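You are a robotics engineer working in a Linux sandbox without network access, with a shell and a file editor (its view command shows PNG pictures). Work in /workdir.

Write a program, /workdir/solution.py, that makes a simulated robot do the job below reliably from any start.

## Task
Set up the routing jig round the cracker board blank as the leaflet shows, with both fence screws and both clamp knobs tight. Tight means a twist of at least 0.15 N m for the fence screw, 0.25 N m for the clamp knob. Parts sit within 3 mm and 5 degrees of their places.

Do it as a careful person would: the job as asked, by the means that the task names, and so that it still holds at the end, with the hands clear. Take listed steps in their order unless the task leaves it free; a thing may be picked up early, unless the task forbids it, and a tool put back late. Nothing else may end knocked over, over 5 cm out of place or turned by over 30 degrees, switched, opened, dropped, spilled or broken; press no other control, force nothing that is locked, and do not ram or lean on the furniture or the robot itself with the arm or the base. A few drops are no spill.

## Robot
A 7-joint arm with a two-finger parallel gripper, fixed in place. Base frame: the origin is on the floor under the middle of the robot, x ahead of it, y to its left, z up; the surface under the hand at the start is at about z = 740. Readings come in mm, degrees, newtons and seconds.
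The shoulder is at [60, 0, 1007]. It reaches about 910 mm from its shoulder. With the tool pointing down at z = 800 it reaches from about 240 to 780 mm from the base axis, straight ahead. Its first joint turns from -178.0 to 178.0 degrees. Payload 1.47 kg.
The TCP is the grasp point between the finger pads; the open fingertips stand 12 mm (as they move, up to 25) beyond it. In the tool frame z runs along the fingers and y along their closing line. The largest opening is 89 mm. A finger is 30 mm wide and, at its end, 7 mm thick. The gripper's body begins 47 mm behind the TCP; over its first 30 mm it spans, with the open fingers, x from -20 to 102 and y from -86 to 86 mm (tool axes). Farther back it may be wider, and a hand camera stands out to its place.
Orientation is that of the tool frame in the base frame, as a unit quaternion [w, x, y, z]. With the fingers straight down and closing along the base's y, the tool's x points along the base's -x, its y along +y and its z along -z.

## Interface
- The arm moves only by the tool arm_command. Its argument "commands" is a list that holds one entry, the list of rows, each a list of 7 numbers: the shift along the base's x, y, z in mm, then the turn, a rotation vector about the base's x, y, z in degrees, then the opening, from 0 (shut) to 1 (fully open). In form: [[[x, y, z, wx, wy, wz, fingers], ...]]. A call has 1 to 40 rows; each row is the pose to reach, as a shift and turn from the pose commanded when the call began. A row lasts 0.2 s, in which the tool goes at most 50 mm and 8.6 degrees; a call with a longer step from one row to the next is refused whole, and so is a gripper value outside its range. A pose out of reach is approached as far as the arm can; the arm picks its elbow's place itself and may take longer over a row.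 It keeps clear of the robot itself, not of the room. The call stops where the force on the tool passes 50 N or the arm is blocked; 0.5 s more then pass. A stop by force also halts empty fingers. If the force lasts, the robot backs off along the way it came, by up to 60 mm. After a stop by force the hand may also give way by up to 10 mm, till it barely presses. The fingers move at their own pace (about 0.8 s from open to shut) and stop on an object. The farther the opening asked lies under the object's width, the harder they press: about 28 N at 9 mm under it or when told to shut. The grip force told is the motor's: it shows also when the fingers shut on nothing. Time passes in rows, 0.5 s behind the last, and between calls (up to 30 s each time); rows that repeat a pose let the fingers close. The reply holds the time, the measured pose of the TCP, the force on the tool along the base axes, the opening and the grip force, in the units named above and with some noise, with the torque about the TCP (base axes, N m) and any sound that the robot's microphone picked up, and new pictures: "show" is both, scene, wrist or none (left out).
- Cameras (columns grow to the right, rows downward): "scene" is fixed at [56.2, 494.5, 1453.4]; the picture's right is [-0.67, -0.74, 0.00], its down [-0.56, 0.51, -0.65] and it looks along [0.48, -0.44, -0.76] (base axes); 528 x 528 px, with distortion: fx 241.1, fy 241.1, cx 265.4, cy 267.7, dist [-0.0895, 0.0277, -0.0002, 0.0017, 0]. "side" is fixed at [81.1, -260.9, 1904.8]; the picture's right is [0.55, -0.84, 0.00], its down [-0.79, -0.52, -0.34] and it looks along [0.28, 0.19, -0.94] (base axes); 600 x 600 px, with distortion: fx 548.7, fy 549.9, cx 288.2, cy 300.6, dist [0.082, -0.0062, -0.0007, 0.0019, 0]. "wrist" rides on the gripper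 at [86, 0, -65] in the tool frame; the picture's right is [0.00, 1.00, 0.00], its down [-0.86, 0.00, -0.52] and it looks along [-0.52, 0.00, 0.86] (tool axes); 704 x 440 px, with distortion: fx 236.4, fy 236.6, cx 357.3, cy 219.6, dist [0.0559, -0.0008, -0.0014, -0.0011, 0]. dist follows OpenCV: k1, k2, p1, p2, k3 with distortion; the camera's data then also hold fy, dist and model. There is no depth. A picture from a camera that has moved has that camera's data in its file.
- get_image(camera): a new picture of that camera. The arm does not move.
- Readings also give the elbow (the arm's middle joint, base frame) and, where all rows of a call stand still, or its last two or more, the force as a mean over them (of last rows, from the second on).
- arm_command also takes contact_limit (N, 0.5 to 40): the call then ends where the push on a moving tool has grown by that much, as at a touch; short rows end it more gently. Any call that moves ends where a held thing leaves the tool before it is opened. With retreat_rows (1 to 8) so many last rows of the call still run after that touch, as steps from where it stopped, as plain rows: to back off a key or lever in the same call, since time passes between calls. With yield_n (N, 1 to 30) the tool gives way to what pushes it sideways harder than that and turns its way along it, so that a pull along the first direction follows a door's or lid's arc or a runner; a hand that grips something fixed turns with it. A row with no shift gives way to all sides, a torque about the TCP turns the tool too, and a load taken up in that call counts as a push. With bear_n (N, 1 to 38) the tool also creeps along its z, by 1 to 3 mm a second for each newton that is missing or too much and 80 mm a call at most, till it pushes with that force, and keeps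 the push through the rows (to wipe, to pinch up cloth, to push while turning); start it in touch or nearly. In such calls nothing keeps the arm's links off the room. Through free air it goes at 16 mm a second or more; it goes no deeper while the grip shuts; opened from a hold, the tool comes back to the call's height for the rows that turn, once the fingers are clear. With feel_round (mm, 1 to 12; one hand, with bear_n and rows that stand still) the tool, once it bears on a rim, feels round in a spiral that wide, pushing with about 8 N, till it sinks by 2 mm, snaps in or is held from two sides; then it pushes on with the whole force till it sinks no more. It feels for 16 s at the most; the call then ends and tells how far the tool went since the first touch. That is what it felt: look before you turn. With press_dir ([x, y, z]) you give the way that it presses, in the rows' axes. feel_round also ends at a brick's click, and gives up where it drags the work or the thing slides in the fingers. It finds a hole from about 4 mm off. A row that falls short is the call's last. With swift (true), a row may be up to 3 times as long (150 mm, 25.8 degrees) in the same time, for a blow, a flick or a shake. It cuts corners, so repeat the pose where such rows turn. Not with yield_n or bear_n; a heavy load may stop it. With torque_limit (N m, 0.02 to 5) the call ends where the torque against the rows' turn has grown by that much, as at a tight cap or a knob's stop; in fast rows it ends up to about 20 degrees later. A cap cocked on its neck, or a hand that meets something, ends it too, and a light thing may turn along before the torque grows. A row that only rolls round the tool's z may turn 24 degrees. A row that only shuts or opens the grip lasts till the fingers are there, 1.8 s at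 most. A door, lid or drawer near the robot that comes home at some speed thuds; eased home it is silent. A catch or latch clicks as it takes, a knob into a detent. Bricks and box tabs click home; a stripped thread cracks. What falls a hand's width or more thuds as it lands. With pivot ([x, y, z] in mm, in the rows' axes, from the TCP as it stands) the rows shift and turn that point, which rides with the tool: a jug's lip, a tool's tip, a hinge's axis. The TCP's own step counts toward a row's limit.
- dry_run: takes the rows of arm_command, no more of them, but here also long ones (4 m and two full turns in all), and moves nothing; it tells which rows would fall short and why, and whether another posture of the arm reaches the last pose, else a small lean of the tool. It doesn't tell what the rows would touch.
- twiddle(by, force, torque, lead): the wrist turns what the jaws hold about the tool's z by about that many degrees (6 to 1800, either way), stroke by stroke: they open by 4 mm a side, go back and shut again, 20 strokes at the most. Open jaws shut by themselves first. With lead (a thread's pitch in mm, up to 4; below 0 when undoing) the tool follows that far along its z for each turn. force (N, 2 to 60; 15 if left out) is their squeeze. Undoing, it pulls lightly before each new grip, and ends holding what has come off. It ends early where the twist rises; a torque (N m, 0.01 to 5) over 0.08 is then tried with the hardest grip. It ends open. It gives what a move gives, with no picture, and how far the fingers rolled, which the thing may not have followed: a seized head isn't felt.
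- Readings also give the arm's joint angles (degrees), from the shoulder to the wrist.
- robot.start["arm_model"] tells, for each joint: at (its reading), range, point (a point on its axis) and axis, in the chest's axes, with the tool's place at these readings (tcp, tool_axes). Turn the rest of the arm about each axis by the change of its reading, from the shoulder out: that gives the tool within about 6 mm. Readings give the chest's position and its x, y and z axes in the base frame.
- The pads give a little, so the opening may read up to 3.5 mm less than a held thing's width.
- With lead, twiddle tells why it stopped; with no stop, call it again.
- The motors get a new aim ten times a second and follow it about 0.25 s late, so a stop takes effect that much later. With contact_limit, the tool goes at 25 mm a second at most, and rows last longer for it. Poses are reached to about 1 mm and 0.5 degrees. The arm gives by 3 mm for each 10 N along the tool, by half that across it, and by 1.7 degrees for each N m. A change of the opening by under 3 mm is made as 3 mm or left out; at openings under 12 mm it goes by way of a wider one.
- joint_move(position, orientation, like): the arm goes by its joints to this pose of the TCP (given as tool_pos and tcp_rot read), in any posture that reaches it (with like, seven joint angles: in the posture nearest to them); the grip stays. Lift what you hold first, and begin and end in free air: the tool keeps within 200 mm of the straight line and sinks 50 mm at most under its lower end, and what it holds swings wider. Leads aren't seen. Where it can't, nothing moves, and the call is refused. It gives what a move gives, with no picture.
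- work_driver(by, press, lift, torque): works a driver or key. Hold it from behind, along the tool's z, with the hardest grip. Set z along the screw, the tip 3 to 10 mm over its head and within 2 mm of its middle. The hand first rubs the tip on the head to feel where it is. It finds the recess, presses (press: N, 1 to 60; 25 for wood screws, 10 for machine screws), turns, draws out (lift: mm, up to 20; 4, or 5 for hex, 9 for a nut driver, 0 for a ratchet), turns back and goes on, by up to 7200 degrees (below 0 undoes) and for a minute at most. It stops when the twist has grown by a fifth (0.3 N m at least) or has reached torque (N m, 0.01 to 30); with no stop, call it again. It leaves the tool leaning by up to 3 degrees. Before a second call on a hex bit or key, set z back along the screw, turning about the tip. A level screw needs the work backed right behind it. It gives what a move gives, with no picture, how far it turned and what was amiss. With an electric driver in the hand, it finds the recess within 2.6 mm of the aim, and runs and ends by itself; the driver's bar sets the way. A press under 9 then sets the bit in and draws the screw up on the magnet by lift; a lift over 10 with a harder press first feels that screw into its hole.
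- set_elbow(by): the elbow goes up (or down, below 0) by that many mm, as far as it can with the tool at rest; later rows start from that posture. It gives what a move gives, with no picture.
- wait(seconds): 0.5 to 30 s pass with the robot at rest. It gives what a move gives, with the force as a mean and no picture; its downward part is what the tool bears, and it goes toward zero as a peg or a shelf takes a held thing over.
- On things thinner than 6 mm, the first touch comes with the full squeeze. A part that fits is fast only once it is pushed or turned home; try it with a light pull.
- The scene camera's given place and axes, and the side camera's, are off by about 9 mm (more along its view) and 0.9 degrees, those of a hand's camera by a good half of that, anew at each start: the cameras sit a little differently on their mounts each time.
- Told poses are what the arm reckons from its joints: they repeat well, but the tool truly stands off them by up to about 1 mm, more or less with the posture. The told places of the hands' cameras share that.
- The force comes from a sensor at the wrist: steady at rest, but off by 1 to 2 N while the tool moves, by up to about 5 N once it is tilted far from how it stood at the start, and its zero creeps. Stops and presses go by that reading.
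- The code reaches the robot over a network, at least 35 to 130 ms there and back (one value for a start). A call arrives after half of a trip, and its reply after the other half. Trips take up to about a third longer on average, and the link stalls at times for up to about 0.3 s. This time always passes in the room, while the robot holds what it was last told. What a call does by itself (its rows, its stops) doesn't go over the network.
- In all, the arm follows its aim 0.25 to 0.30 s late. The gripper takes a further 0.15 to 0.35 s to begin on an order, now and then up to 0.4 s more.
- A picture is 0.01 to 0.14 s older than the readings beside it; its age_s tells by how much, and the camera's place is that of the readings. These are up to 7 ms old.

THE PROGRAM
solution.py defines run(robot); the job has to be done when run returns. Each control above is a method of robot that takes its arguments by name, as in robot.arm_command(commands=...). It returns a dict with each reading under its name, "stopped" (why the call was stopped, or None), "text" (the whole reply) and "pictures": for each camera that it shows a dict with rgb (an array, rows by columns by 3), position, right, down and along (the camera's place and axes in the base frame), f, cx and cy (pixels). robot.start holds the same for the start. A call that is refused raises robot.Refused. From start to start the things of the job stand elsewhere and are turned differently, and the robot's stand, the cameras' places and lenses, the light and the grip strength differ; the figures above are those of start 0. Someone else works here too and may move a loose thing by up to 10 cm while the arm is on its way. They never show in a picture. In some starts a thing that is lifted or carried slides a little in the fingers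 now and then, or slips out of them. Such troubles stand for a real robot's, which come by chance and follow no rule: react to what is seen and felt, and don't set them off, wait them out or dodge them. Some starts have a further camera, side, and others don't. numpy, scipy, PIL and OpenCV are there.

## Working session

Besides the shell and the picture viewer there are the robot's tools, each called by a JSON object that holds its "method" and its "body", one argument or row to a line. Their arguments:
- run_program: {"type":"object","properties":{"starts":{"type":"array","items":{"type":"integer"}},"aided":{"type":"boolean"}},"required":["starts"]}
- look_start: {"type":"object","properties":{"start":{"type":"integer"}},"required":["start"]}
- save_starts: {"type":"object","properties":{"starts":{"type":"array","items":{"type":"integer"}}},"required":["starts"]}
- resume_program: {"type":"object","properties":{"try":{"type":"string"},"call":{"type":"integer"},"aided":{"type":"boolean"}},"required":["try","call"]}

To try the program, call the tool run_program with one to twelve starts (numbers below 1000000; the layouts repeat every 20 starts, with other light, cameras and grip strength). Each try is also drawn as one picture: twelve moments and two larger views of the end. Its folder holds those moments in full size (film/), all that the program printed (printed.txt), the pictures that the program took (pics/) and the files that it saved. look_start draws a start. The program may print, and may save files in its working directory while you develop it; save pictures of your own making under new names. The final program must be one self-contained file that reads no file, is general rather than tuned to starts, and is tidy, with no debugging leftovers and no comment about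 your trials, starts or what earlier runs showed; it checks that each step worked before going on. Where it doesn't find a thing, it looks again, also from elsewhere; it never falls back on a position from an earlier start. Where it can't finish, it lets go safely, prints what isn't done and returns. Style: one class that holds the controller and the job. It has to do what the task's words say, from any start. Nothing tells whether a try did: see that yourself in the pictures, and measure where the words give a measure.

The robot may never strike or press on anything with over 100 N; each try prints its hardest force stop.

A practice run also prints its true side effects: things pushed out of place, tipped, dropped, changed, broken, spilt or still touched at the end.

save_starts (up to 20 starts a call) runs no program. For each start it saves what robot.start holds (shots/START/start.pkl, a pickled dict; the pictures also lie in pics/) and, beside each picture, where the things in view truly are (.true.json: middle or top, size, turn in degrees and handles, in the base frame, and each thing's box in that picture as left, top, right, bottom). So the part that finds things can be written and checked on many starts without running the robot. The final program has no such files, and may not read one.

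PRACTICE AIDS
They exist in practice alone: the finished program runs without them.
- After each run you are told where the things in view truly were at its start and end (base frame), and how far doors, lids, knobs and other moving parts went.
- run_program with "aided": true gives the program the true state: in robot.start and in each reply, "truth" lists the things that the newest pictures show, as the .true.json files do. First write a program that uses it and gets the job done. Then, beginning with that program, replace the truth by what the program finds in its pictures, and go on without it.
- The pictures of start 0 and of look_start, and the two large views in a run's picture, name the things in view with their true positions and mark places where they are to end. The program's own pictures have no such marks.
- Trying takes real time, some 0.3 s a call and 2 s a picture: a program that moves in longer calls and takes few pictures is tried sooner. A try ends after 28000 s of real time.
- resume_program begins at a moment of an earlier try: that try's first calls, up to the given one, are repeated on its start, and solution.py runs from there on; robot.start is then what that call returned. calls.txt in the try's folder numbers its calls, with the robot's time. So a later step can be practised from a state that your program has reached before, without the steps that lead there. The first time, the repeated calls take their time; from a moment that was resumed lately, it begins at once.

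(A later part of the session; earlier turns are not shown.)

```bash
cd /workdir && sed -n 860,1440p dev/jig.py
```

```text
                rivals = [thing for thing in self.things + self.floors if self.overlaps(fit, thing)]
                if fit.score >= DOUBTFUL and all(
                        rival.kind in LOOKS and not rival.seated and rival.score < fit.score for rival in rivals):
                    self.forget(*rivals)
                    self.things.append(fit)
            self.forget(*self.loose(kind)[count:])
        for key in self.loose("key"):
            self.forget(*self.loose("key holder"))
            self.things.append(self.thing("key holder", np.r_[key.p[:2], self.jig.p[2] + LEVELS[1]], np.eye(3)))

    def loose(self, kind):
        """The things of a kind that are not in their seats, the surest first."""
        return sorted((thing for thing in self.things if thing.kind == kind and not thing.seated),
                      key=lambda thing: -thing.score)

    def forget(self, *gone):
        self.things = [thing for thing in self.things if not any(thing is other for other in gone)]

    def table_views(self, places, distances):
        views = []
        for x, y in places:
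            target = self.on_jig(x, y, -10)
            out = bearing(target - self.shoulder)
            for distance, tilt, yaw in itertools.product(distances, (-20, -35, -50, 0), (0, 60, -60)):
                pose = self.view_pose(target, out + yaw, tilt, distance)
                if self.room(pose.p, pose.R, 0, self.things) > 14 and self.fly(pose.p, pose.R):
                    views.append(self.snap())
                    break
        return views

    def survey(self, views):
        """Finds the leaflet, the parts boards and all that lies on the table."""
        feet = self.propose("leaflet foot", views, self.on_jig(0, 215), (150, 100), [-20])
        feet = [foot for foot in feet if abs(wrap(bearing(foot.R[:, 0]) - bearing(self.jig.R[:, 0]), 180)) < 25]
        foot = feet[0] if feet else self.thing("leaflet foot", self.on_jig(0, 145, -20), self.jig.R)
        facing = foot.R * np.sign(foot.R[:, 1] @ self.jig.R[:, 1]) ** np.array([1, 1, 0])
        self.things.append(self.thing("leaflet", foot.p - 12 * facing[:, 1], facing @ turn("x", -27)))
        places = [(230, -150), (460, -130), (460, 30), (280, 30), (-250, -130), (-470, -100), (-420, 70)]
        views = views + self.table_views(places, (335,))
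        for side in (-1, 1):
            grid = self.plane(self.on_jig(side * 410, 20, -11), self.jig.R, 190, 260, 2)
            green = cv2.morphologyEx(np.uint8(self.tint_map(views, "green", grid) > 0.6), cv2.MORPH_OPEN, np.ones((4, 4)))
            if green.sum() > 500:
                middle, size, yaw = cv2.minAreaRect(grid[green > 0][:, :2].astype(np.float32))
                self.floors.append(self.thing("board", (*middle, self.jig.p[2]), turn("z", yaw),
                                              [(-20, -11, slab(size[0] + 4, size[1] + 4))]))
        self.scan(views, self.on_jig(0, 10), (600, 250), SCANNED)

    def search_table(self, kind, closely):
        """Looks the whole table over again for a part that is missing."""
        self.grip(0)
        rows = ((-170, -40, 110), (-480, -320, -160, 0, 160, 320, 480)) if closely else ((-130, 60), (-440, -150, 150, 440))
        places = [(x, y) for i, x in enumerate(rows[1]) for y in rows[0][::1 - 2 * (i % 2)]]
        views = self.table_views(places, (260, 330) if closely else (330, 380))
        self.scan(views, self.on_jig(0, 30), (600, 270), SCANNED if not closely else [kind])

    def inspect(self, part):
        """Measures a part closely where it is thought to be; None if it is not seen there."""
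        small = SHAPES[part.kind][0][2][2] < 60
        views = self.look_at(part.p, 3, not small, part)
        if len(views) < 2:
            return None
        beside_jig = self.distance(self.jig, part.p * (1, 1, 0) + self.jig.p * UP) > 5
        self.scan(views, part.p, (70, 70), SCANNED if small and beside_jig else [part.kind])
        found = [thing for thing in self.loose(part.kind)
                 if thing.fresh and thing.score >= SURE and np.linalg.norm(thing.p - part.p) < 30]
        if found:
            return min(found, key=lambda thing: np.linalg.norm(thing.p - part.p))
        self.forget(part)
        self.scan(views, part.p, (160, 160), [part.kind])
        return None

    def find(self, kind, near=None, avoid=()):
        """A loose part of a kind, measured closely; the one nearest to a place if that is given."""
        searches = 0
        for _ in range(14):
            def tried(thing):
                return sum(np.linalg.norm(thing.p - p) < 12 for other, p in self.dead_ends if other == kind)

            def rank(thing):
                return (any(np.linalg.norm(thing.p - p) < 12 for p in avoid), tried(thing), thing.score < SURE,
                        np.linalg.norm(thing.p - (self.jig.p if near is None else near)))

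            sighting = min((thing for thing in self.loose(kind) if tried(thing) < 2), key=rank, default=None)
            if sighting is not None:
                part = self.inspect(sighting)
                if part is not None:
                    return part
                self.dead_ends.append((kind, sighting.p))
            elif searches < 3:
                self.forget(*self.loose(kind))
                self.search_table(kind, closely=searches > 0)
                searches += 1
            else:
                break
        raise Stuck(f"no loose {kind} was found")

    # ------------------------------------------------------------------ planning a move

    def grips(self, part, to_seat):
        """Where the fingers can close on a part: their line, the width, the points met, the cost."""
        how, layers = HANDLING[part.kind], SHAPES[part.kind]
        period, R = LOOKS[part.kind].period, part.R
        lying = period == 0 and abs(R[2, 2]) < 0.98
        if lying:
            R = R @ turn("z", bearing(R[2]))
        for spin in range(0, 360, {0: 15, 60: 30}.get(period, 180)):
            frame = R @ turn("z", spin)
            if abs(frame[2, 1]) > 0.2:
                continue
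            on_lobes = period == 60 and spin % 60 == 0
            columns = (0,) if period == 0 or on_lobes else (-11, 0, 11)
            for index, (bottom, top, outline, *_) in enumerate(layers[:1 + (lying and not to_seat)]):
                points = np.array([[(x, 0, z) for z in np.arange(bottom + 0.5, top)] for x in columns])
                yield (frame[:, 1], 2 * outline[2] if index else how.width + 6 * on_lobes,
                       part.p + how.middle * R[:, 1] + points @ frame.T, 5 * (on_lobes or index))
        if lying and not to_seat and abs(R[2, 2]) < 0.4:
            for side in (1, -1):
                across = side * R[:, 2] * (1, 1, 0) / np.linalg.norm(R[:2, 2])
                yield across, 2 * layers[0][1] + 1, part.p + np.arange(-3.5, 4)[None, :, None] * UP, 8

    def hold_at(self, part, R, width, points, to_seat):
        """The best place for the tool, turned to R, to grip these points of a part; or None."""
        how, tip, middle = HANDLING[part.kind], self.tip(width), points.mean((0, 1))
        x, z = np.meshgrid(np.arange(-14, 15, 2.0), tip - np.arange(-3, 22, 0.75))
        offsets = np.c_[x.ravel(), 0 * x.ravel(), z.ravel()]
        inside = (points - middle) @ R + offsets[:, None, None]
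        depth = np.minimum(15 - abs(inside[..., 0]), tip - inside[..., 2])
        hold = (ramp(depth, 0, 4) * (inside[..., 2] > tip - 26)).sum(2).mean(1)
        rim = [(x, tip) for x in (-15, -7.5, 0, 7.5, 15)] + [(x, tip - back) for x in (-15, 15) for back in (7, 14)]
        shut, wide = ((middle - offsets @ R.T)[:, None]
                      + np.array([(x, side * y, z) for x, z in rim for side in (1, -1)]) @ R.T
                      for y in (width / 2, width / 2 + 11))
        drop = np.maximum(how.ledge + 1.2 - ((shut - part.p) @ part.R[:, 2]).min(1), 0) * to_seat
        good = (hold > 3.2) & (drop <= how.fall)
        if not good.any():
            return None
        offsets, hold, drop, tips = offsets[good], hold[good], drop[good], np.hstack([shut[good], wide[good]])

        def clearance(things):
            near = [thing for thing in things if self.distance(thing, middle) < width / 2 + 45]
            return np.min([np.full(len(tips), 20.0)] + [self.distance(thing, tips).min(1) for thing in near], 0)

        gap, room = clearance(self.floors), clearance(self.things)
        costs = 1.5 * np.maximum(min(0.85 * points.shape[1], 17 if to_seat else 9) - hold, 0) + 0.4 * drop
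        costs += 0.12 * abs(offsets[:, 0]) + 0.02 * (tip - offsets[:, 2]) + 0.3 * np.maximum(3 - gap, 0)
        costs[(gap < 0.8) | (room < 0.8) | (clearance([part]) < -1.3)] = np.inf
        best = (costs + 0.8 * np.maximum(7 - room, 0)).argmin()
        if np.isinf(costs[best]):
            return None
        p = middle - R @ offsets[best]
        return Record(p=p, R=R, width=width, load=self.thing(part.kind, (part.p - p) @ R, R.T @ part.R),
                      drop=drop[best], gap=gap[best], cost=costs[best])

    def holds(self, part, to_seat):
        """Poses of the tool that grip a part well, each as deep as is useful; the best first."""
        options = []
        for across, width, points, cost in self.grips(part, to_seat):
            ahead = np.cross(across, UP) / np.linalg.norm(across[:2])
            level = np.column_stack([ahead, across, np.cross(ahead, across)])
            for tilt in (0, -10, 10, -20, 20, -30, 30, -38, -45, -50, -55, -59, -63):
                R = level @ turn("y", tilt) @ DOWNWARD
                seated = part.R.T @ R
                if to_seat and (slope(-seated[:, 2]) > 64 or seated[2, 0] < -0.6):
                    continue
                hold = self.inverse(part.p - 20 * R[:, 2], R) is not None and self.hold_at(part, R, width, points, to_seat)
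                if hold:
                    hold.cost += cost + abs(tilt) / 12 + abs(self.wrist_turn(hold.p, R)) / 120
                    hold.cost += sum(4 for bad in self.bad_holds
                                     if np.linalg.norm(bad.p - hold.p) < 15 and angle_between(bad.R, R) < 20)
                    options.append(hold)
        return sorted(options, key=lambda option: option.cost)

    def crowding(self, p, R, widths, rise, part=None):
        """The cost of the room round a pose and above it; infinite if the hand cannot go there."""
        if self.room(p, R, widths[0], self.floors) < 0.2 or any(self.inverse(p + lift * UP, R) is None for lift in (0, rise)):
            return np.inf
        room = self.room(p, R, widths[0], self.things)
        for lift in np.linspace(0, rise, 4):
            if room > 0.5:
                room = min(room, self.room(p + lift * UP, R, widths[1], self.things + [part] * (part is not None)))
        return 0.8 * max(7 - room, 0) if room > 0.5 else np.inf

    def setting(self, hold, poses, rise):
        """The cheapest way to bring a held part into one of the poses: cost, place and turn."""
        best = np.inf, None, None
        options = [(abs(self.wrist_turn(p, R @ hold.load.R.T) - self.wrist_turn(hold.p, hold.R)) / 120
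                    + abs(self.wrist_turn(p, R @ hold.load.R.T)) / 120, p, R) for p, R in poses]
        for cost, p, R in sorted(options, key=lambda option: option[0]):
            axes = R @ hold.load.R.T
            if cost < best[0] and abs(axes[2, 1]) < 0.25:
                cost += self.crowding(p + hold.drop * UP - axes @ hold.load.p, axes, (hold.width, hold.width + 8), rise)
                best = min(best, (cost, p, R), key=lambda option: option[0])
        return best

    def plan(self, part, poses, to_seat):
        """The cheapest way to take a part and bring it into one of the poses, or None."""
        known, best = self.things, None
        self.forget(part)
        for hold in self.holds(part, to_seat):
            if best is not None and hold.cost > best.cost - 1.5:
                break
            hold.rise = max(self.rise_over(part, hold.p, hold.R, hold.width), 55 * (part.kind == "key"))
            cost, hold.opening = min(
                (self.crowding(hold.p, hold.R, (hold.width, opening), hold.rise, part), opening)
                for opening in hold.width + np.array([16, 11, 7]))
            hold.cost += cost
            if hold.cost < (best.cost if best else np.inf):
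                cost, *hold.goal = self.setting(hold, poses, HANDLING[part.kind].travel + 20)
                hold.cost += cost
                if hold.cost < (best.cost if best else np.inf):
                    best = hold
        self.things = known
        return best

    def seat_poses(self, kind, seat):
        """The poses in which a part rests in its seat, before any thread is turned."""
        p = self.on_jig(*seat) + (THREADS[kind].sink if kind in THREADS else 0) * UP
        step = LOOKS[kind].period if LOOKS[kind].period >= 180 else 15
        return [(p, self.jig.R @ turn("z", spin)) for spin in range(0, 360, step)]

    def clearings(self, kind, R):
        """Poses for a part, tilted like R, on free level ground; those near the jig's middle first."""
        length = max(SHAPES[kind][0][2][2], 25)
        ring = self.plane(np.zeros(3), self.jig.R, length + 10, 35, 10).reshape(-1, 3)
        places = sorted(itertools.product(range(-480, 481, 40), range(-135, 106, 40)), key=lambda xy: np.hypot(*xy))
        for x, y in places:
            for level in LEVELS[:3]:
                ground = self.on_jig(x, y, level + 1) + ring
                gaps = np.min([self.distance(floor, ground) for floor in self.floors], 0)
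                if (abs(gaps - 1) < 0.5).mean() > 0.97 and all(
                        self.distance(thing, ground + 5 * UP).min() > 12 for thing in self.things):
                    p = self.on_jig(x, y, level + self.underside(kind, R))
                    square = turn("z", bearing(self.jig.R[:, 0]) - bearing(R[:, 0])) @ R
                    yield [(p, turn("z", yaw) @ square) for yaw in range(0, 360, 30 if length < 60 else 180)]

    def plan_relay(self, part, seat):
        """A way to lay a part down where, and so that, it can then be taken to its seat."""
        R = self.at_rest(part) @ turn("y", 90 * (part.R[2, 2] < -0.7))
        known = self.things
        self.forget(part)
        try:
            for poses in itertools.islice(self.clearings(part.kind, R), 0, 16, 4):
                onward = [(self.plan(self.thing(part.kind, *pose), self.seat_poses(part.kind, seat), True), pose) for pose in poses]
                least = min((way.cost for way, _ in onward if way), default=0)
                good = [pose for way, pose in onward if way and way.cost < least + 4]
                for fall in (0, 4, 9):
                    hold = self.plan(part, [(p + fall * UP, axes) for p, axes in good], False)
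                    if hold:
                        return hold
            return None
        finally:
            self.things = known

    # ------------------------------------------------------------------ handling
< truncated lines 256-266 >
...art and lifts it; tells whether it is in the hand."""
        above = hold.p + hold.rise * UP
        if not self.fly(above, hold.R):
            return False
        self.grip(hold.opening)
        self.settle(above, hold.R)
        if check and self.has_moved(part):
            return False
        self.feel(hold.p + 5 * UP, hold.R, 4, 4)
        if self.p[2] < hold.p[2] + 7:
            self.settle(hold.p + 4 * UP, hold.R)
            self.feel(hold.p - (hold.gap + 1.5 if hold.gap < 2.2 else 0) * UP, hold.R, 3, 0.7)
            if self.reply["stopped"] and self.p[2] < hold.p[2] + 2.5:
                self.settle(np.r_[hold.p[:2], self.p[2] + hold.gap], hold.R)
        if self.p[2] < hold.p[2] + 3.5:
            self.grip(0)
            if -4.5 < self.width - hold.width < 3 or abs(self.width - HANDLING[part.kind].width + 1.5) < 3:
                self.forget(part)
                self.held, self.gripped = hold.load, self.width
                if part.kind == "template" and not self.loose("spacers"):
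                    self.things.append(self.thing("spacers", part.p, part.R))
            else:
                self.grip(hold.opening)
        self.feel(self.p + hold.rise * UP, hold.R, 25, 5)
        return self.held is not None

    def load_pose(self):
        return self.thing(self.held.kind, self.p + self.R @ self.held.p, self.R @ self.held.R)

    def gauge(self):
        """Measures how the held part sits in the fingers, in which it may have slid or swung."""
        view, known = self.snap(), self.load_pose()
        frame = np.column_stack([np.cross(self.R[:, 1], UP), self.R[:, 1], UP])
        slack = 3, 0.5, 3, 1, 4, 0.7
        fits = [self.refine(self.thing(known.kind, known.p - slide * UP, known.R), [view], (3, 2, 1.5, 1.2), slack, frame)
                for slide in (0, 3, 6, 9)]
        fit = max(fits, key=lambda fit: fit.score - 0.012 * np.linalg.norm(fit.p - known.p))
        if fit.score > DOUBTFUL:
            self.held = self.thing(fit.kind, (fit.p - self.p) @ self.R, self.R.T @ fit.R)

    def tool_for(self, p, R):
        """The pose of the tool that puts the held part at a pose."""
        axes = R @ self.held.R.T
        return p - axes @ self.held.p, axes

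    def push(self, rest, depth=0.0):
        """The force on the tool, less that at rest, when it is told to stand deeper by so much."""
        self.follow([(self.p - depth * UP, self.R)] * 3)
        return self.force - rest

    def insert(self, goal, drop):
        """Feels the held part into its seat, down to where it is let go; tells whether it went in."""
        how = HANDLING[self.held.kind]
        ring = [radius * np.array([np.cos(a), np.sin(a), 0]) for radius, count in ((1.2, 6), (2.3, 10), (3.5, 14))
                for a in 2 * np.pi * ((np.arange(count) * (count // 2 + (1 if count % 4 else 2)) / count + radius) % 1)]
        aim, guided = np.zeros(3), 0
        for probe in range(len(ring)):
            if probe % 6 == 0:
                self.settle(*self.tool_for(goal[0] + (how.travel + 14) * UP, goal[1]))
                if SHAPES[self.held.kind][0][2][2] > 50:
                    before = self.load_pose().p[2]
                    self.gauge()
                    drop = np.clip(drop + self.load_pose().p[2] - before, 0, how.fall + 1) if drop else 0
                rest = self.push(0)
                p, R = self.tool_for(*goal)
                self.settle(p + aim + (how.travel + 14) * UP, R)
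                self.feel(p + aim + (how.travel + 4) * UP, R, 3, 2)
            if not self.holding():
                return False
            self.settle(np.r_[(p + aim)[:2], self.p[2] + 3 * bool(self.reply["stopped"] or probe % 6)], R)
            self.feel(p + aim + (how.travel - 4.5) * UP, R, 3.5, 0.7)
            push = self.push(rest, 1.2 * bool(self.reply["stopped"]))
            if self.p[2] < p[2] + how.travel - 3.3:
                return self.sink(p + drop * UP, R, rest)
            side = np.linalg.norm(push[:2])
            guided = guided + 1 if side > max(0.35 * push[2], 1.0) and guided < 2 else 0
            aim = aim + 0.8 * push * (1, 1, 0) / side if guided else ring.pop(0)
            self.follow([(self.p + 3 * UP, R)])
        return False

    def sink(self, p, R, rest):
        """Lowers a part that has entered its seat, giving way sideways where it binds."""
        for force in (6, 9, 14, 18):
            self.follow([(self.p + 0.2 * self.push(rest, 1.2 * (force > 6)) * (1, 1, 0), self.R)])
            self.feel(np.r_[self.p[:2], p[2] - 0.6], self.R, force, 1.5)
            if self.p[2] < p[2] + (1.5 if force < 9 else 6):
                break
        self.follow([(self.p + self.push(rest) * (0.15, 0.15, 0.2), self.R)])
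        return self.holding() and self.p[2] < p[2] + 8

    def let_go(self, drop=0.0):
        """Opens the hand and lifts it clear; the part is then expected under where it was held."""
        part = self.load_pose()
        self.held = None
        self.grip(self.width + 11)
        self.feel(self.p + self.rise_over(part, self.p, self.R, self.width) * UP, self.R, 12, 5)
        part.p, part.score = part.p - drop * UP, SURE
        self.things.append(part)
        return part

    def put_down(self, goal):
        """Lays the held part on level ground; tells whether it came that far."""
        p, R = self.tool_for(*goal)
        if not (self.carry(p + 25 * UP, R) and self.holding()):
            return False
        self.feel(p + 6 * UP, R, 3, 3)
        if not self.reply["stopped"]:
            self.feel(p - 12 * UP, R, 3, 0.7)
        self.follow([(self.p + 1.2 * UP, self.R)])
        return True

    def put_aside(self):
        """Frees the hand of a part that did not go in."""
        self.feel(self.p + (HANDLING[self.held.kind].travel + 10) * UP, self.R, 25, 5)
        hold = Record(p=self.p, R=self.R, width=self.width + 2, load=self.held, drop=6)
        for poses in itertools.islice(self.clearings(self.held.kind, self.load_pose().R), 12):
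            cost, *goal = self.setting(hold, poses, 30)
            if not self.holding() or (np.isfinite(cost) and self.put_down(goal)):
                return
        self.feel(self.p - 150 * UP, self.R, 3, 3)

    def recover(self, kind):
        """Looks round under the hand for a part that has left it."""
        lost = self.load_pose()
        self.held = None
        below = np.r_[lost.p[:2], self.jig.p[2]]
        self.feel(self.p + 40 * UP, self.R, 12, 5)
        self.things.append(self.thing("lost part", below, lost.R, [(-20, 55, SHAPES[kind][0][2])]))
        views = self.look_at(below, 3, True)
        self.forget(*self.loose("lost part"))
        self.scan(views, below, (200, 200), [kind])
        return below

    def move(self, part, hold, to_seat, check):
        """Brings a part to the goal of a plan; tells whether it got there, and where to look for it."""
        if not self.take(part, hold, check):
            return False, part.p
        if to_seat:
            above = self.tool_for(hold.goal[0] + (HANDLING[part.kind].travel + 14) * UP, hold.goal[1])
            done = self.holding() and self.carry(*above) and self.insert(hold.goal, hold.drop)
        else:
            done = self.holding() and self.put_down(hold.goal)
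        if not done and self.holding():
            self.put_aside()
        if not self.holding():
            return False, self.recover(part.kind)
        return done, self.let_go(hold.drop * done).p

    # ------------------------------------------------------------------ threads

    def roll(self, angle, step, lead=0.0, **options):
        """Turns the tool about the vertical, clockwise below 0, and follows a thread's lead."""
        count = int(abs(angle) / step) + 1
        rows = [[0, 0, float(lead * part / 360), 0, 0, float(part), self.opening]
                for part in angle * np.arange(1, count + 1) / count]
        self.note(self.robot.arm_command(commands=[rows], **options))

    def twist(self):
        """The torque about the vertical on the tool as it stands."""
        self.follow([(self.p, self.R)] * 2)
        return self.reply["torque"][2]

    def wind(self, torque, rest, **options):
        """Turns on in small steps till the twist is reached, then eases off; tells whether it was."""
        for _ in range(14):
            twist = self.twist() - rest
            if twist >= torque and self.twist() - rest >= 0.9 * torque:
                self.roll(1, 1, **options)
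                return True
            if self.wrist_turn(self.p, self.R) < -165:
                break
            self.roll(-4 if twist < 0.5 * torque else -2, 2, **options)
        return False

    def spin(self, part, seat):
        """Turns a screw down, or a knob tight, with the fingers; tells whether that went as it should."""
        thread, how, knob = THREADS[part.kind], HANDLING[part.kind], part.kind == "knob"
        home, opening = self.on_jig(*seat), how.width + (18 if knob else 11)
        p = home + (thread.tips + self.tip(how.width)) * UP
        out = bearing(home - self.shoulder)
        R = self.attitude(out + 120 + wrap(bearing(part.R[:, 0]) + 30 - out, 60), 0)
        if not self.fly(p + 40 * UP, R):
            return False
        self.grip(opening)
        self.settle(p + 28 * UP, R)
        done = False
        for stroke in range((12 if knob else 6) if self.feel(p, R, 4, 2) < 2.5 else 0):
            if stroke:
                self.grip(opening)
                self.roll((155 - self.wrist_turn(self.p, self.R)) // 60 * 60, 23)
            self.settle(p, self.attitude(bearing(self.R[:, 1]) + 90, 0))
            rest = self.twist()
            self.grip(0)
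            if not -4 < self.width - how.width < 7:
                break
            angle = -150 - self.wrist_turn(self.p, self.R)
            if knob:
                self.roll(angle, 10, THREAD_PITCH, torque_limit=0.2)
                done = bool(self.reply["stopped"]) and self.wind(thread.torque, rest)
            else:
                self.roll(angle, 20)
                done = stroke == 5
            if done:
                break
        self.grip(opening)
        self.feel(self.p + 40 * UP, self.R, 12, 5)
        return done

    def take_key(self):
        """Draws the hex key out of its holder; returns the plan that puts it back."""
        for _ in range(5):
            key = self.find("key")
            key.p[2], key.R = self.jig.p[2] + LEVELS[1] + 87, self.at_rest(key)
            hold = self.plan(key, [(key.p, key.R)], True)
            if hold is not None and self.take(key, hold, True):
                return hold
            self.bad_holds += [hold] * (hold is not None)
        raise Stuck("the hex key could not be taken")

    def return_key(self, hold):
        above = self.tool_for(hold.goal[0] + (HANDLING["key"].travel + 14) * UP, hold.goal[1])
        if not (self.carry(*above) and self.insert(hold.goal, 0)):
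            raise Stuck("the hex key did not go back into its holder")
        self.let_go()

    # ------------------------------------------------------------------ the job

    def in_seat(self, part, pose):
        period = LOOKS[part.kind].period
        askew = abs(wrap(bearing(part.R[:, 0]) - bearing(pose[1][:, 0]), period)) if period >= 180 else 0
        tilt = min(slope(part.R[:, 2]), slope(-part.R[:, 2]) if period == 180 else 180)
        miss = part.p - pose[0]
        sink = THREADS[part.kind].sink if part.kind in THREADS else 0
        return (np.linalg.norm(miss[:2]) < 2.7 and -3.5 - sink < miss[2] < 3.5 and askew < 4
                and tilt < (3.5 if period >= 180 else 15))

    def seen_at(self, kind, pose):
        """The part of a kind as a close look shows it about a pose, however poorly."""
        old = [thing for thing in self.loose(kind) if np.linalg.norm(thing.p - pose[0]) < 15]
        views = self.look_at(pose[0], 2, SHAPES[kind][0][2][2] > 60, old[0] if old else None)
        known = self.things
        self.forget(*old)
        fits = [self.refine(self.thing(kind, pose[0] + rise * UP, pose[1]), views, (3, 2, 1.5, 1.2), (3, 3, 5, 4, 4, 8))
                for rise in (0, 4, -4)]
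        self.things = known
        return max(fits, key=lambda fit: fit.score)

    def accept(self, part):
        self.forget(*(thing for thing in self.loose(part.kind) if np.linalg.norm(thing.p - part.p) < 15))
        part.seated = True
        self.things.append(part)
        return part

    def fit(self, kind, seat):
        """Puts a part into its seat and sees it there."""
        poses = self.seat_poses(kind, seat)
        near, avoid, last = None, [], None
        for _ in range(self.patience):
            part = self.find(kind, near, avoid)
            if self.in_seat(part, poses[0]):
                return self.accept(part)
            hold = self.plan(part, poses, True)
            to_seat = hold is not None
            hold = hold or self.plan_relay(part, seat)
            if hold is None:
                avoid.append(part.p)
                continue
            unmoved = last is not None and np.linalg.norm(part.p - last) < 3
            last = part.p
            done, near = self.move(part, hold, to_seat, not unmoved)
            if not done:
                self.bad_holds.append(hold)
            elif to_seat:
                part = self.seen_at(kind, hold.goal)
                if part.score > 0.33 and self.in_seat(part, hold.goal):
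                    return self.accept(part)
        raise Stuck(f"the {kind} did not go into its place")

    patience = 12

    def fasten(self, kind, seat):
        """Fits a threaded part, turns it home and sees that it has gone all the way down."""
        part = self.fit(kind, seat)
        for _ in range(3):
            done = self.spin(part, seat)
            part.seated = False
            part = self.seen_at(kind, (self.on_jig(*seat), part.R))
            if part.score < DOUBTFUL:
                part = self.fit(kind, seat)
                continue
            self.accept(part)
            if done and abs(part.p[2] - self.on_jig(*seat)[2]) < 3:
                return
        raise Stuck(f"the {kind} could not be turned home")

    def park(self):
        """Empties the hand and takes it clear of the jig."""
        if self.holding():
            self.put_aside()
            self.let_go()
        if self.jig is not None:
            out = bearing(self.jig.p - self.shoulder)
            if not self.fly(self.on_jig(0, -60, 260), self.attitude(out, 0)):
                self.feel(self.p + 100 * UP, self.R, 8, 5)

    def work(self):
        done = 0
        try:
            self.find_base()
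            self.survey(self.calibrate())
            for kind, seat in STEPS:
                (self.fasten if kind in THREADS else self.fit)(kind, seat)
                done += 1
        except (Stuck, self.robot.Refused) as trouble:
            print(f"Stopped: {trouble}. Not done: {', '.join(kind for kind, _ in STEPS[done:])}.")
        else:
```

```bash
cd /workdir && sed -n 1112,1128p dev/jig.py; sed -n 1438,1446p dev/jig.py; cat dev/dbg.py; cat dev/mk.sh; cat dev/x1.py; cat dev/off.py; cat dev/show.py
```

```text
            self.things = known

    # ------------------------------------------------------------------ handling

    def has_moved(self, part):
        """Whether a last look from above the grip fails to show the part where it was measured."""
        view, known = self.snap(), self.things
        self.forget(part)
        again = self.refine(part, [view], (3, 2, 1.5, 1.2), (4, 4, 0.3, 1, 1, 3))
        self.things = known
        return again.score < DOUBTFUL or np.linalg.norm(again.p - part.p) > 3

    def take(self, part, hold, check):
        """Grips a part and lifts it; tells whether it is in the hand."""
        above = hold.p + hold.rise * UP
        if not self.fly(above, hold.R):
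            return False
        except (Stuck, self.robot.Refused) as trouble:
            print(f"Stopped: {trouble}. Not done: {', '.join(kind for kind, _ in STEPS[done:])}.")
        else:
            print("The jig is set up, with both screws and both knobs tight.")
        self.park()


def run(robot):
    JigSetter(robot).work()


import pickle, time, traceback
np.set_printoptions(suppress=True, precision=1, linewidth=200)
def tl(R): return np.degrees(np.arcsin(np.clip(-R[2, 0], -1, 1)))
class Count:
    def __init__(s, robot): s.r = robot; s.n = 0; s.start = robot.start; s.Refused = robot.Refused
    def __getattr__(s, k):
        def f(**a):
            s.n += 1
            return getattr(s.r, k)(**a)
        return f
class Dbg(JigSetter):
    def __init__(s, robot):
        s.T = {}; s.log = []; s.t0 = time.time(); s.scans = []; s.now = []; s.gauges = []; s.ev = open('ev.txt', 'w', buffering=1); s.plans = []
        s.stats = []; s.seens = []
        super().__init__(Count(robot))
    def say(s, *a): print('#%d %ds' % (s.robot.n, s.reply.get('clock', 0)), *a, file=s.ev)
    def J(s, p): return (s.jig.R.T @ (p - s.jig.p)).round(1)
    def note(s, r):
        if r.get('truth') and r.get('pictures'): s.now = r['truth']
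        super().note(r)
        if r.get('stopped') and 'as much as was asked' not in r['stopped']: s.say('   STOP', r['stopped'], s.force)
        if 'twid' in r.get('text', '') or 'rolled' in r.get('text', ''): s.say('   TW', ' | '.join(l for l in r['text'].split('\n') if 'roll' in l or 'stop' in l or 'sound' in l), s.J(s.p), 'j7', s.joints[6])
        elif 'sound' in r.get('text', ''): s.say('   SOUND', [l for l in r['text'].split('\n') if 'sound' in l])
        return r
    def snap(s):
        v = super().snap(); v.n = len(s.log)
        s.log.append({k: x for k, x in vars(v).items() if k not in ('tints', 'smooth', 'open', 'rgb')})
        s.log[-1]['truth'] = s.reply.get('truth')
        return v
    def state(s): return pickle.dumps((s.things, s.floors))
    def scan(s, views, middle, span, kinds):
        s.scans.append(([v.n for v in views], middle, span, list(kinds), s.state()))
        super().scan(views, middle, span, kinds)
        if span[0] > 100: s.say('  scan', len(s.scans) - 1, s.J(middle), span, ' '.join('%s:%s' % (k, ','.join('%.2f' % t.score for t in s.loose(k))) for k in kinds))
    def err(s, t, back=3):
        L = [o for v in s.log[-back:] for o in v['truth'] or [] if o['name'].split()[-1] == t.kind]
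        if not L: return ''
        b = min(L, key=lambda o: np.linalg.norm(t.p - o['centre']))
        return 'err %s t%s' % ((t.p - b['centre']).round(1), b['tilt'])
    def d(s, t, back=3): return 'None' if t is None else '%s %.2f %s t%.0f y%.1f %s' % (t.kind, t.score, s.J(t.p), slope(t.R[:, 2]), bearing(s.jig.R.T @ t.R[:, 0]), s.err(t, back))
    def inspect(s, part):
        k = len(s.scans); r = super().inspect(part)
        s.say(' inspect', k, s.d(r) if r else 'NONE for ' + s.d(part)); return r
    def move(s, part, h, to_seat, check):
        ax = h.goal[1] @ h.load.R.T
        s.say(' %s cost %.1f tilt %.0f wr %.0f open %.0f/%.0f load %s drop %.1f gap %.1f -> tilt %.0f wr %.0f %s' % ('SEAT' if to_seat else 'RELAY', h.cost, tl(h.R), s.wrist_turn(h.p, h.R), h.opening, h.width, h.load.p, h.drop, h.gap, tl(ax), s.wrist_turn(h.goal[0], ax), '' if to_seat else s.J(h.goal[0])))
        s.stats.append(part.kind[:2] + ('' if to_seat else '>'))
        return super().move(part, h, to_seat, check)
    def plan_relay(s, part, seat):
        s.plans.append((part, seat, s.state())); r = super().plan_relay(part, seat)
        if r is None: s.say(' NO PLAN', len(s.plans) - 1); s.stats.append('noplan')
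        return r
    def has_moved(s, part):
        r = super().has_moved(part)
        if r: s.say('  MOVED?', len(s.log) - 1, s.err(part, 1)); s.stats.append('moved')
        return r
    def take(s, part, hold, check):
        s.hold = hold; r = super().take(part, hold, check)
        if not r: s.say('  take FAILED'); s.stats.append('notaken')
        return r
    def grip(s, w):
        super().grip(w)
        if w == 0 and getattr(s, 'hold', None) is not None and np.linalg.norm(s.p - s.hold.p) < 8:
            s.say('  gripped %.1f off %s F %s' % (s.width, (s.p - s.hold.p), s.force))
    def fly(s, p, R):
        r = super().fly(p, R)
        if not r and s.jig is not None: s.say('   fly failed', s.J(p))
        return r
    def carry(s, p, R):
        r = super().carry(p, R)
        if not r: s.say('  carry FAILED', s.J(s.p), s.J(p), s.width)
        return r
    def gauge(s):
        a = s.load_pose(); s.gauges.append((len(s.log), a, s.state())); super().gauge(); b = s.load_pose()
        s.say('  gauge', len(s.gauges) - 1, 'shift', s.jig.R.T @ (b.p - a.p), 'turn', s.jig.R.T @ rotvec(b.R @ a.R.T), s.err(b, 1), 'j3 %.0f' % s.joints[2])
    def insert(s, goal, drop):
        s.goal = goal; s.probes = []; r = super().insert(goal, drop)
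        s.say('  insert', r, ' '.join(s.probes)); s.stats.append(str(len(s.probes)) if r else 'NOTIN'); s.goal = None
        return r
    def push(s, rest, depth=0.0):
        r = super().push(rest, depth)
        if getattr(s, 'goal', None) is not None and s.held is not None and np.ndim(rest):
            s.probes.append(('%s%s' % (s.jig.R.T @ (s.load_pose().p - s.goal[0]), (s.jig.R.T @ r).round())).replace('. ', ' ').replace('.]', ']').replace('  ', ' ').replace('[ ', '['))
        return r
    def recover(s, kind):
        s.say('  LOST', kind, s.J(s.p)); s.stats.append('LOST'); return super().recover(kind)
    def put_aside(s):
        s.say('  put aside'); return super().put_aside()
    def fit(s, kind, seat):
        s.say('==', kind, seat, '%ds real' % (time.time() - s.t0)); return super().fit(kind, seat)
    def spin(s, part, seat):
        s.tw = []; r = super().spin(part, seat); s.say('  spin', r, ' '.join(s.tw)); s.stats.append('T' if r else 'NOTTIGHT'); return r
    tw = []
    def roll(s, angle, step, lead=0.0, **o):
        a = s.wrist_turn(s.p, s.R); w = s.width; super().roll(angle, step, lead, **o)
        if angle < -20: s.tw.append('[%.0f w%.1f>%.1f T%.2f%s]' % (s.wrist_turn(s.p, s.R) - a, w, s.width, s.reply['torque'][2], '!' if s.reply['stopped'] else ''))
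    def twist(s):
        r = super().twist(); s.tw.append('%.2f' % r); return r
    def seen_at(s, kind, pose):
        s.seens.append((len(s.log), kind, pose, s.state())); r = super().seen_at(kind, pose)
        s.say(' seen_at', len(s.seens) - 1, s.d(r, 2), 'miss', s.jig.R.T @ (r.p - pose[0])); return r
    def find(s, *a):
        if time.time() - s.t0 > CAP: raise TimeoutError()
        return super().find(*a)
    def save(s):
        pickle.dump(dict(log=s.log, scans=s.scans, mount=s.mount, cast=s.cast, jig=s.jig, things=s.things, floors=s.floors, gauges=s.gauges, plans=s.plans, seens=s.seens,
                         start={k: v for k, v in s.robot.start.items() if k != 'pictures'}), open('log.pkl', 'wb'))


CAP = 3000
def run(robot):
    s = Dbg(robot)
    try:
        job(s) if 'job' in globals() else s.work()
    except Exception:
        traceback.print_exc(file=s.ev); print(traceback.format_exc()[-400:])
    finally:
        s.save(); s.say('END %ds real' % (time.time() - s.t0), ' '.join(s.stats))
#!/bin/sh
cd /workdir; cat dev/jig.py dev/dbg.py $1 > solution.py; python -m py_compile solution.py


def which(s):
    L = {0: [449.8, -288.1, 1031.0], 6: [345.5, 169.1, 1008.7], 8: [437.8, -304.5, 1057.6], 16: [390.2, -175.2, 1110.5]}
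    return next((n for n, p in L.items() if np.linalg.norm(np.array(s.robot.start['tool_pos']) - p) < 2), None)


def job(s):
    n = which(s); s.patience = 4
    s.find_base(); s.survey(s.calibrate())
    if n is None:
        for kind, seat in STEPS:
            if kind == 'screw': continue
            try: (s.fasten if kind in THREADS else s.fit)(kind, seat)
            except Stuck as e: s.say('STUCK', e); s.stats.append('STUCK')
        return s.park()
    s.fit(*STEPS[0]); s.fasten(*STEPS[1])
    hold = s.take_key(); s.say('key', s.d(s.load_pose()), 'tilt', tl(s.R), hold.load.p); s.snap()
    head = s.on_jig(45, 57, 28); K = s.load_pose().R; K = turn('z', bearing(K[:, 0]))
    K = turn('z', 50 - s.wrist_turn(*s.tool_for(head, K))) @ K
    def pose(off, yaw, z): return s.tool_for(head + np.r_[off, 87 + z], turn('z', yaw) @ K)
    def tip():
        k = s.load_pose(); return k.p - 87 * k.R[:, 2] - head
    def yaw(): return bearing(K.T @ s.load_pose().R[:, 0])
    def st(t, F=True):
        if F: s.follow([(s.p, s.R)] * 3)
        s.say(t, 'tip', tip(), 'yaw %.0f' % yaw(), 'lean %.1f' % slope(s.load_pose().R[:, 2]), 'F', s.force - F0, 'T', [round(x, 2) for x in s.reply['torque']], (s.reply['stopped'] or '')[:60])
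    def extra(): return ' | '.join(l for l in s.reply['text'].split('\n') if l.split(':')[0] not in ('clock', 'tool_pos', 'tcp_rot', 'wrist_force', 'mean force', 'torque', 'width', 'grasp_force', 'joint angles', 'elbow', 'chest position', 'chest axes'))[:300]
    def piv(): return [float(x) for x in tip() + head - s.p]
    def cmd(rows, **o):
        try: s.note(s.robot.arm_command(commands=[[[float(x) for x in r] + [s.opening] for r in rows]], **o))
        except s.robot.Refused as e: s.say('REFUSED', e)
    B = dict(press_dir=[0, 0, -1])
    def goto(off, y, z=2.0):
        if tip()[2] < 1: s.follow([(s.p + (2.5 - tip()[2]) * UP, s.R)] * 2)
        s.settle(*pose(off, y, z))
    s.carry(*pose((0, 0), 0, 25)); s.settle(*pose((0, 0), 0, 6)); F0 = s.push(0); s.snap(); s.say('over', s.d(s.load_pose(), 1))
    def S1():
        cmd([np.zeros(6)] * 3, bear_n=6, feel_round=3, **B); s.say('    ', extra()); st('  S1 round')
        if tip()[2] > -2:
            cmd([[0, 0, 0, 0, 0, -5 * i] for i in range(1, 15)], bear_n=5, pivot=piv(), torque_limit=0.15, **B); st('  S1 turn')
    def S2(r0=0.0, r1=2.4):
        for k in range(3):
            t = np.arange(1, 41) / 40; r = np.sqrt(t) * r1; a = 2 * np.pi * (3 * t + k / 3)
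            y = 34 * 2 / np.pi * np.arcsin(np.sin(2 * np.pi * t * 2.3))
            o = np.r_[c0 - tip()[:2]]
            cmd([[o[0] + r[i] * np.cos(a[i]), o[1] + r[i] * np.sin(a[i]), 0, 0, 0, y[i]] for i in range(40)], bear_n=4, pivot=piv(), torque_limit=0.15, **B); st('  S2 rub')
            if tip()[2] < -2: break
    def touch():
        s.feel(s.p - (tip()[2] + 3.5) * UP, s.R, 2.5, 0.7); st('  touch')
    c, ph = np.zeros(2), None
    if n in (0, 16):
        s.note(s.robot.work_driver(by=200, press=10, lift=5, torque=0.25)); s.say('WD', extra()); st('wd', False); st('wd')
        if tip()[2] < -1.5:
            s.roll(2, 2); st('eased'); c, ph = tip()[:2] + 0.15 * (s.force - F0)[:2], yaw()
    else:
        c0 = np.zeros(2); goto(c0, 0); touch()
        if tip()[2] > -2: S1()
        if tip()[2] > -2: S2()
        if tip()[2] < -2: c, ph = tip()[:2] + 0.15 * (s.force - F0)[:2], yaw()
    s.snap(); s.say('centre', c, ph, s.d(s.load_pose(), 1))
    if ph is not None:
        ph = wrap(ph, 60)
        for d, dp in (((0, 0), 0), ((0.6, 0), 0), ((-0.6, 0), 0), ((0, 0.6), 0), ((0, -0.6), 0), ((1.2, 0), 0), ((-1.2, 0), 0), ((0, 1.2), 0), ((0, -1.2), 0), ((1.8, 0), 0), ((0, -1.8), 0),
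                      ((0, 0), 8), ((0, 0), -8), ((0, 0), 16), ((0, 0), -16), ((0, 0), 30), ((1, 0), 30), ((0, 1), 15)):
            goto(c + d, ph + dp); a = tip()[:2] - c
            cmd([np.zeros(6)] * 8, bear_n=5, **B); st('map %s %s at %s' % (d, dp, a))
    for i, a in enumerate((0.3, 2.0, 3.6, 5.2, 1.2, 4.4)):
        c0 = c + 1.6 * np.array([np.cos(a), np.sin(a)]); goto(c0, (ph or 0) + (25, -20, 30)[i % 3]); s.say('trial', i, c0); touch()
        (S1 if i % 2 else S2)()
    if ph is not None:
        goto(c, ph); touch()
        if tip()[2] > -2: S1()
        if tip()[2] < -2:
            s.tw = []; rest = s.twist(); s.roll(-60, 4, pivot=piv(), torque_limit=0.15); r = s.wind(0.45, rest, pivot=piv()); st('wind %s %s' % (r, ' '.join(s.tw)))
    s.feel(s.p + 25 * UP, s.R, 20, 3); s.snap(); s.say('out', s.d(s.load_pose(), 1))
    s.return_key(hold); s.park()
import pickle, sys, importlib
sys.path.insert(0,'/workdir/dev')
from jig import *
import jig
from cam import save, grid
np.set_printoptions(suppress=True, precision=2, linewidth=170)
class Fake:
    start = pickle.load(open('/workdir/shots/0/start.pkl','rb'))
    class Refused(Exception): pass
def load(run):
    D = pickle.load(open(f'/workdir/runs/{run}/log.pkl','rb'))
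    f = Fake()
    if 'start' in D: f.start = D['start']
    s = JigSetter(f); s.mount=D['mount']; s.cast=D['cast']; s.jig=D['jig']; s.things=D['things']; s.floors=D['floors']
    import glob; files = sorted(glob.glob(f'/workdir/runs/{run}/pics/*_wrist.png'), key=lambda f: int(f.split('/')[-1].split('_')[0]))[1:]
    class V:
        c = {}
        def __len__(self): return len(D['log'])
        def __getitem__(self, i):
            if i not in self.c:
                v = Record(**D['log'][i]); v.rgb = (v.rgb if 'rgb' in D['log'][i] else cv2.imread(files[i])[..., ::-1]).astype(np.float32); s.aim(v); s.prepare(v); self.c[i] = v
            return self.c[i]
    return s, V(), D
def overlay(s, t, v, h=40, z=5, others=(), dots=True):
    c = s.project(v, t.p); M = np.array([[z,0,z*(h-c[0])],[0,z,z*(h-c[1])]])
    im = np.clip(cv2.warpAffine(v.rgb, M, (int(2*h*z),int(2*h*z)), flags=cv2.INTER_CUBIC),0,255).astype(np.uint8)
    if dots:
        E, sil = s.visible_edges(t, v, list(others))
        if len(E):
            px = s.project(v, t.p + E[:, :3] @ t.R.T)
            for q, k in zip(px*z + M[:,2], sil):
                cv2.circle(im, (int(round(q[0])), int(round(q[1]))), 1 if z>2 else 0, (255,0,255) if k else (0,255,255), -1)
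    return im
def nearest_truth(D, t):
    L = D['T'].get(t.kind) if 'T' in D else [o for v in D['log'] for o in v['truth'] or [] if o['name'].split()[-1] == t.kind]
    return L and min(L, key=lambda o: np.linalg.norm(t.p - o['centre']))
def desc(s, D, t):
    b = nearest_truth(D, t)
    j = s.jig.R.T @ (t.p - s.jig.p)
    return '%-9s %.2f jig %s tilt %3.0f %s' % (t.kind, t.score, j.round(1), slope(t.R[:,2]), 'err %s tilt %s' % ((t.p - b['centre']).round(1), b['tilt']) if b else '')
def rescan(s, V, D, i, kinds=None):
    n,m,sp,k,st = D['scans'][i]; s.things, s.floors = pickle.loads(st)
    s.scan([V[j] for j in n], m, sp, kinds or k)
    return [V[j] for j in n], m
from off import *
import time
def tl(R): return np.degrees(np.arcsin(np.clip(-R[2,0],-1,1)))
def show(s,h):
    if h is None: return 'None'
    ax=h.goal[1]@h.load.R.T
    return 'cost %.1f tilt %.0f wrist %.0f open %.0f/%.0f load %s drop %.1f gap %.1f -> tilt %.0f wrist %.0f at %s'%(h.cost,tl(h.R),s.wrist_turn(h.p,h.R),h.opening,h.width,h.load.p.round(1),h.drop,h.gap,tl(ax),s.wrist_turn(h.goal[0],ax),(s.jig.R.T@(h.goal[0]-s.jig.p)).round(0))
```

```bash
cd /workdir; ls runs | tail -30; ls dev; df -h . | tail -1; free -m
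```

```text
014_start5
014_start6
014_start8
014_start9
015_start19
016_start23
016_start25
016_start27
016_start29
016_start31
016_start32
016_start35
016_start39
017_start42
018_start0
018_start42
018_start43
019_start42
020_start42
021_start0
022_start0
022_start11
022_start15
022_start16
022_start18
022_start2
022_start3
022_start5
022_start6
022_start8
bamap.py
base.py
cal.pkl
cal1.py
cal2.py
cam.py
collect.py
collect2.py
dbg.py
ds.py
fit.pkl
jig.py
jig_v1.py
jig_v2.py
kin.py
m.py
mk.sh
o1.py
o10.py
o11.py
o12.py
o13.py
o14.py
o15.py
o16.py
o2.py
o3.py
o4.py
o5.py
o6.py
o7.py
o8.py
o9.py
off.py
p1.py
p2.py
p3.py
run_look.py
show.py
t1.py
t2.py
t3.py
t4.py
t5.py
t6.py
x1.py
/dev/vda        252G  3.6G   78G   5% /
               total        used        free      shared  buff/cache   available
Mem:            3984         277        3799          13          63        3706
Swap:              0           0           0
```

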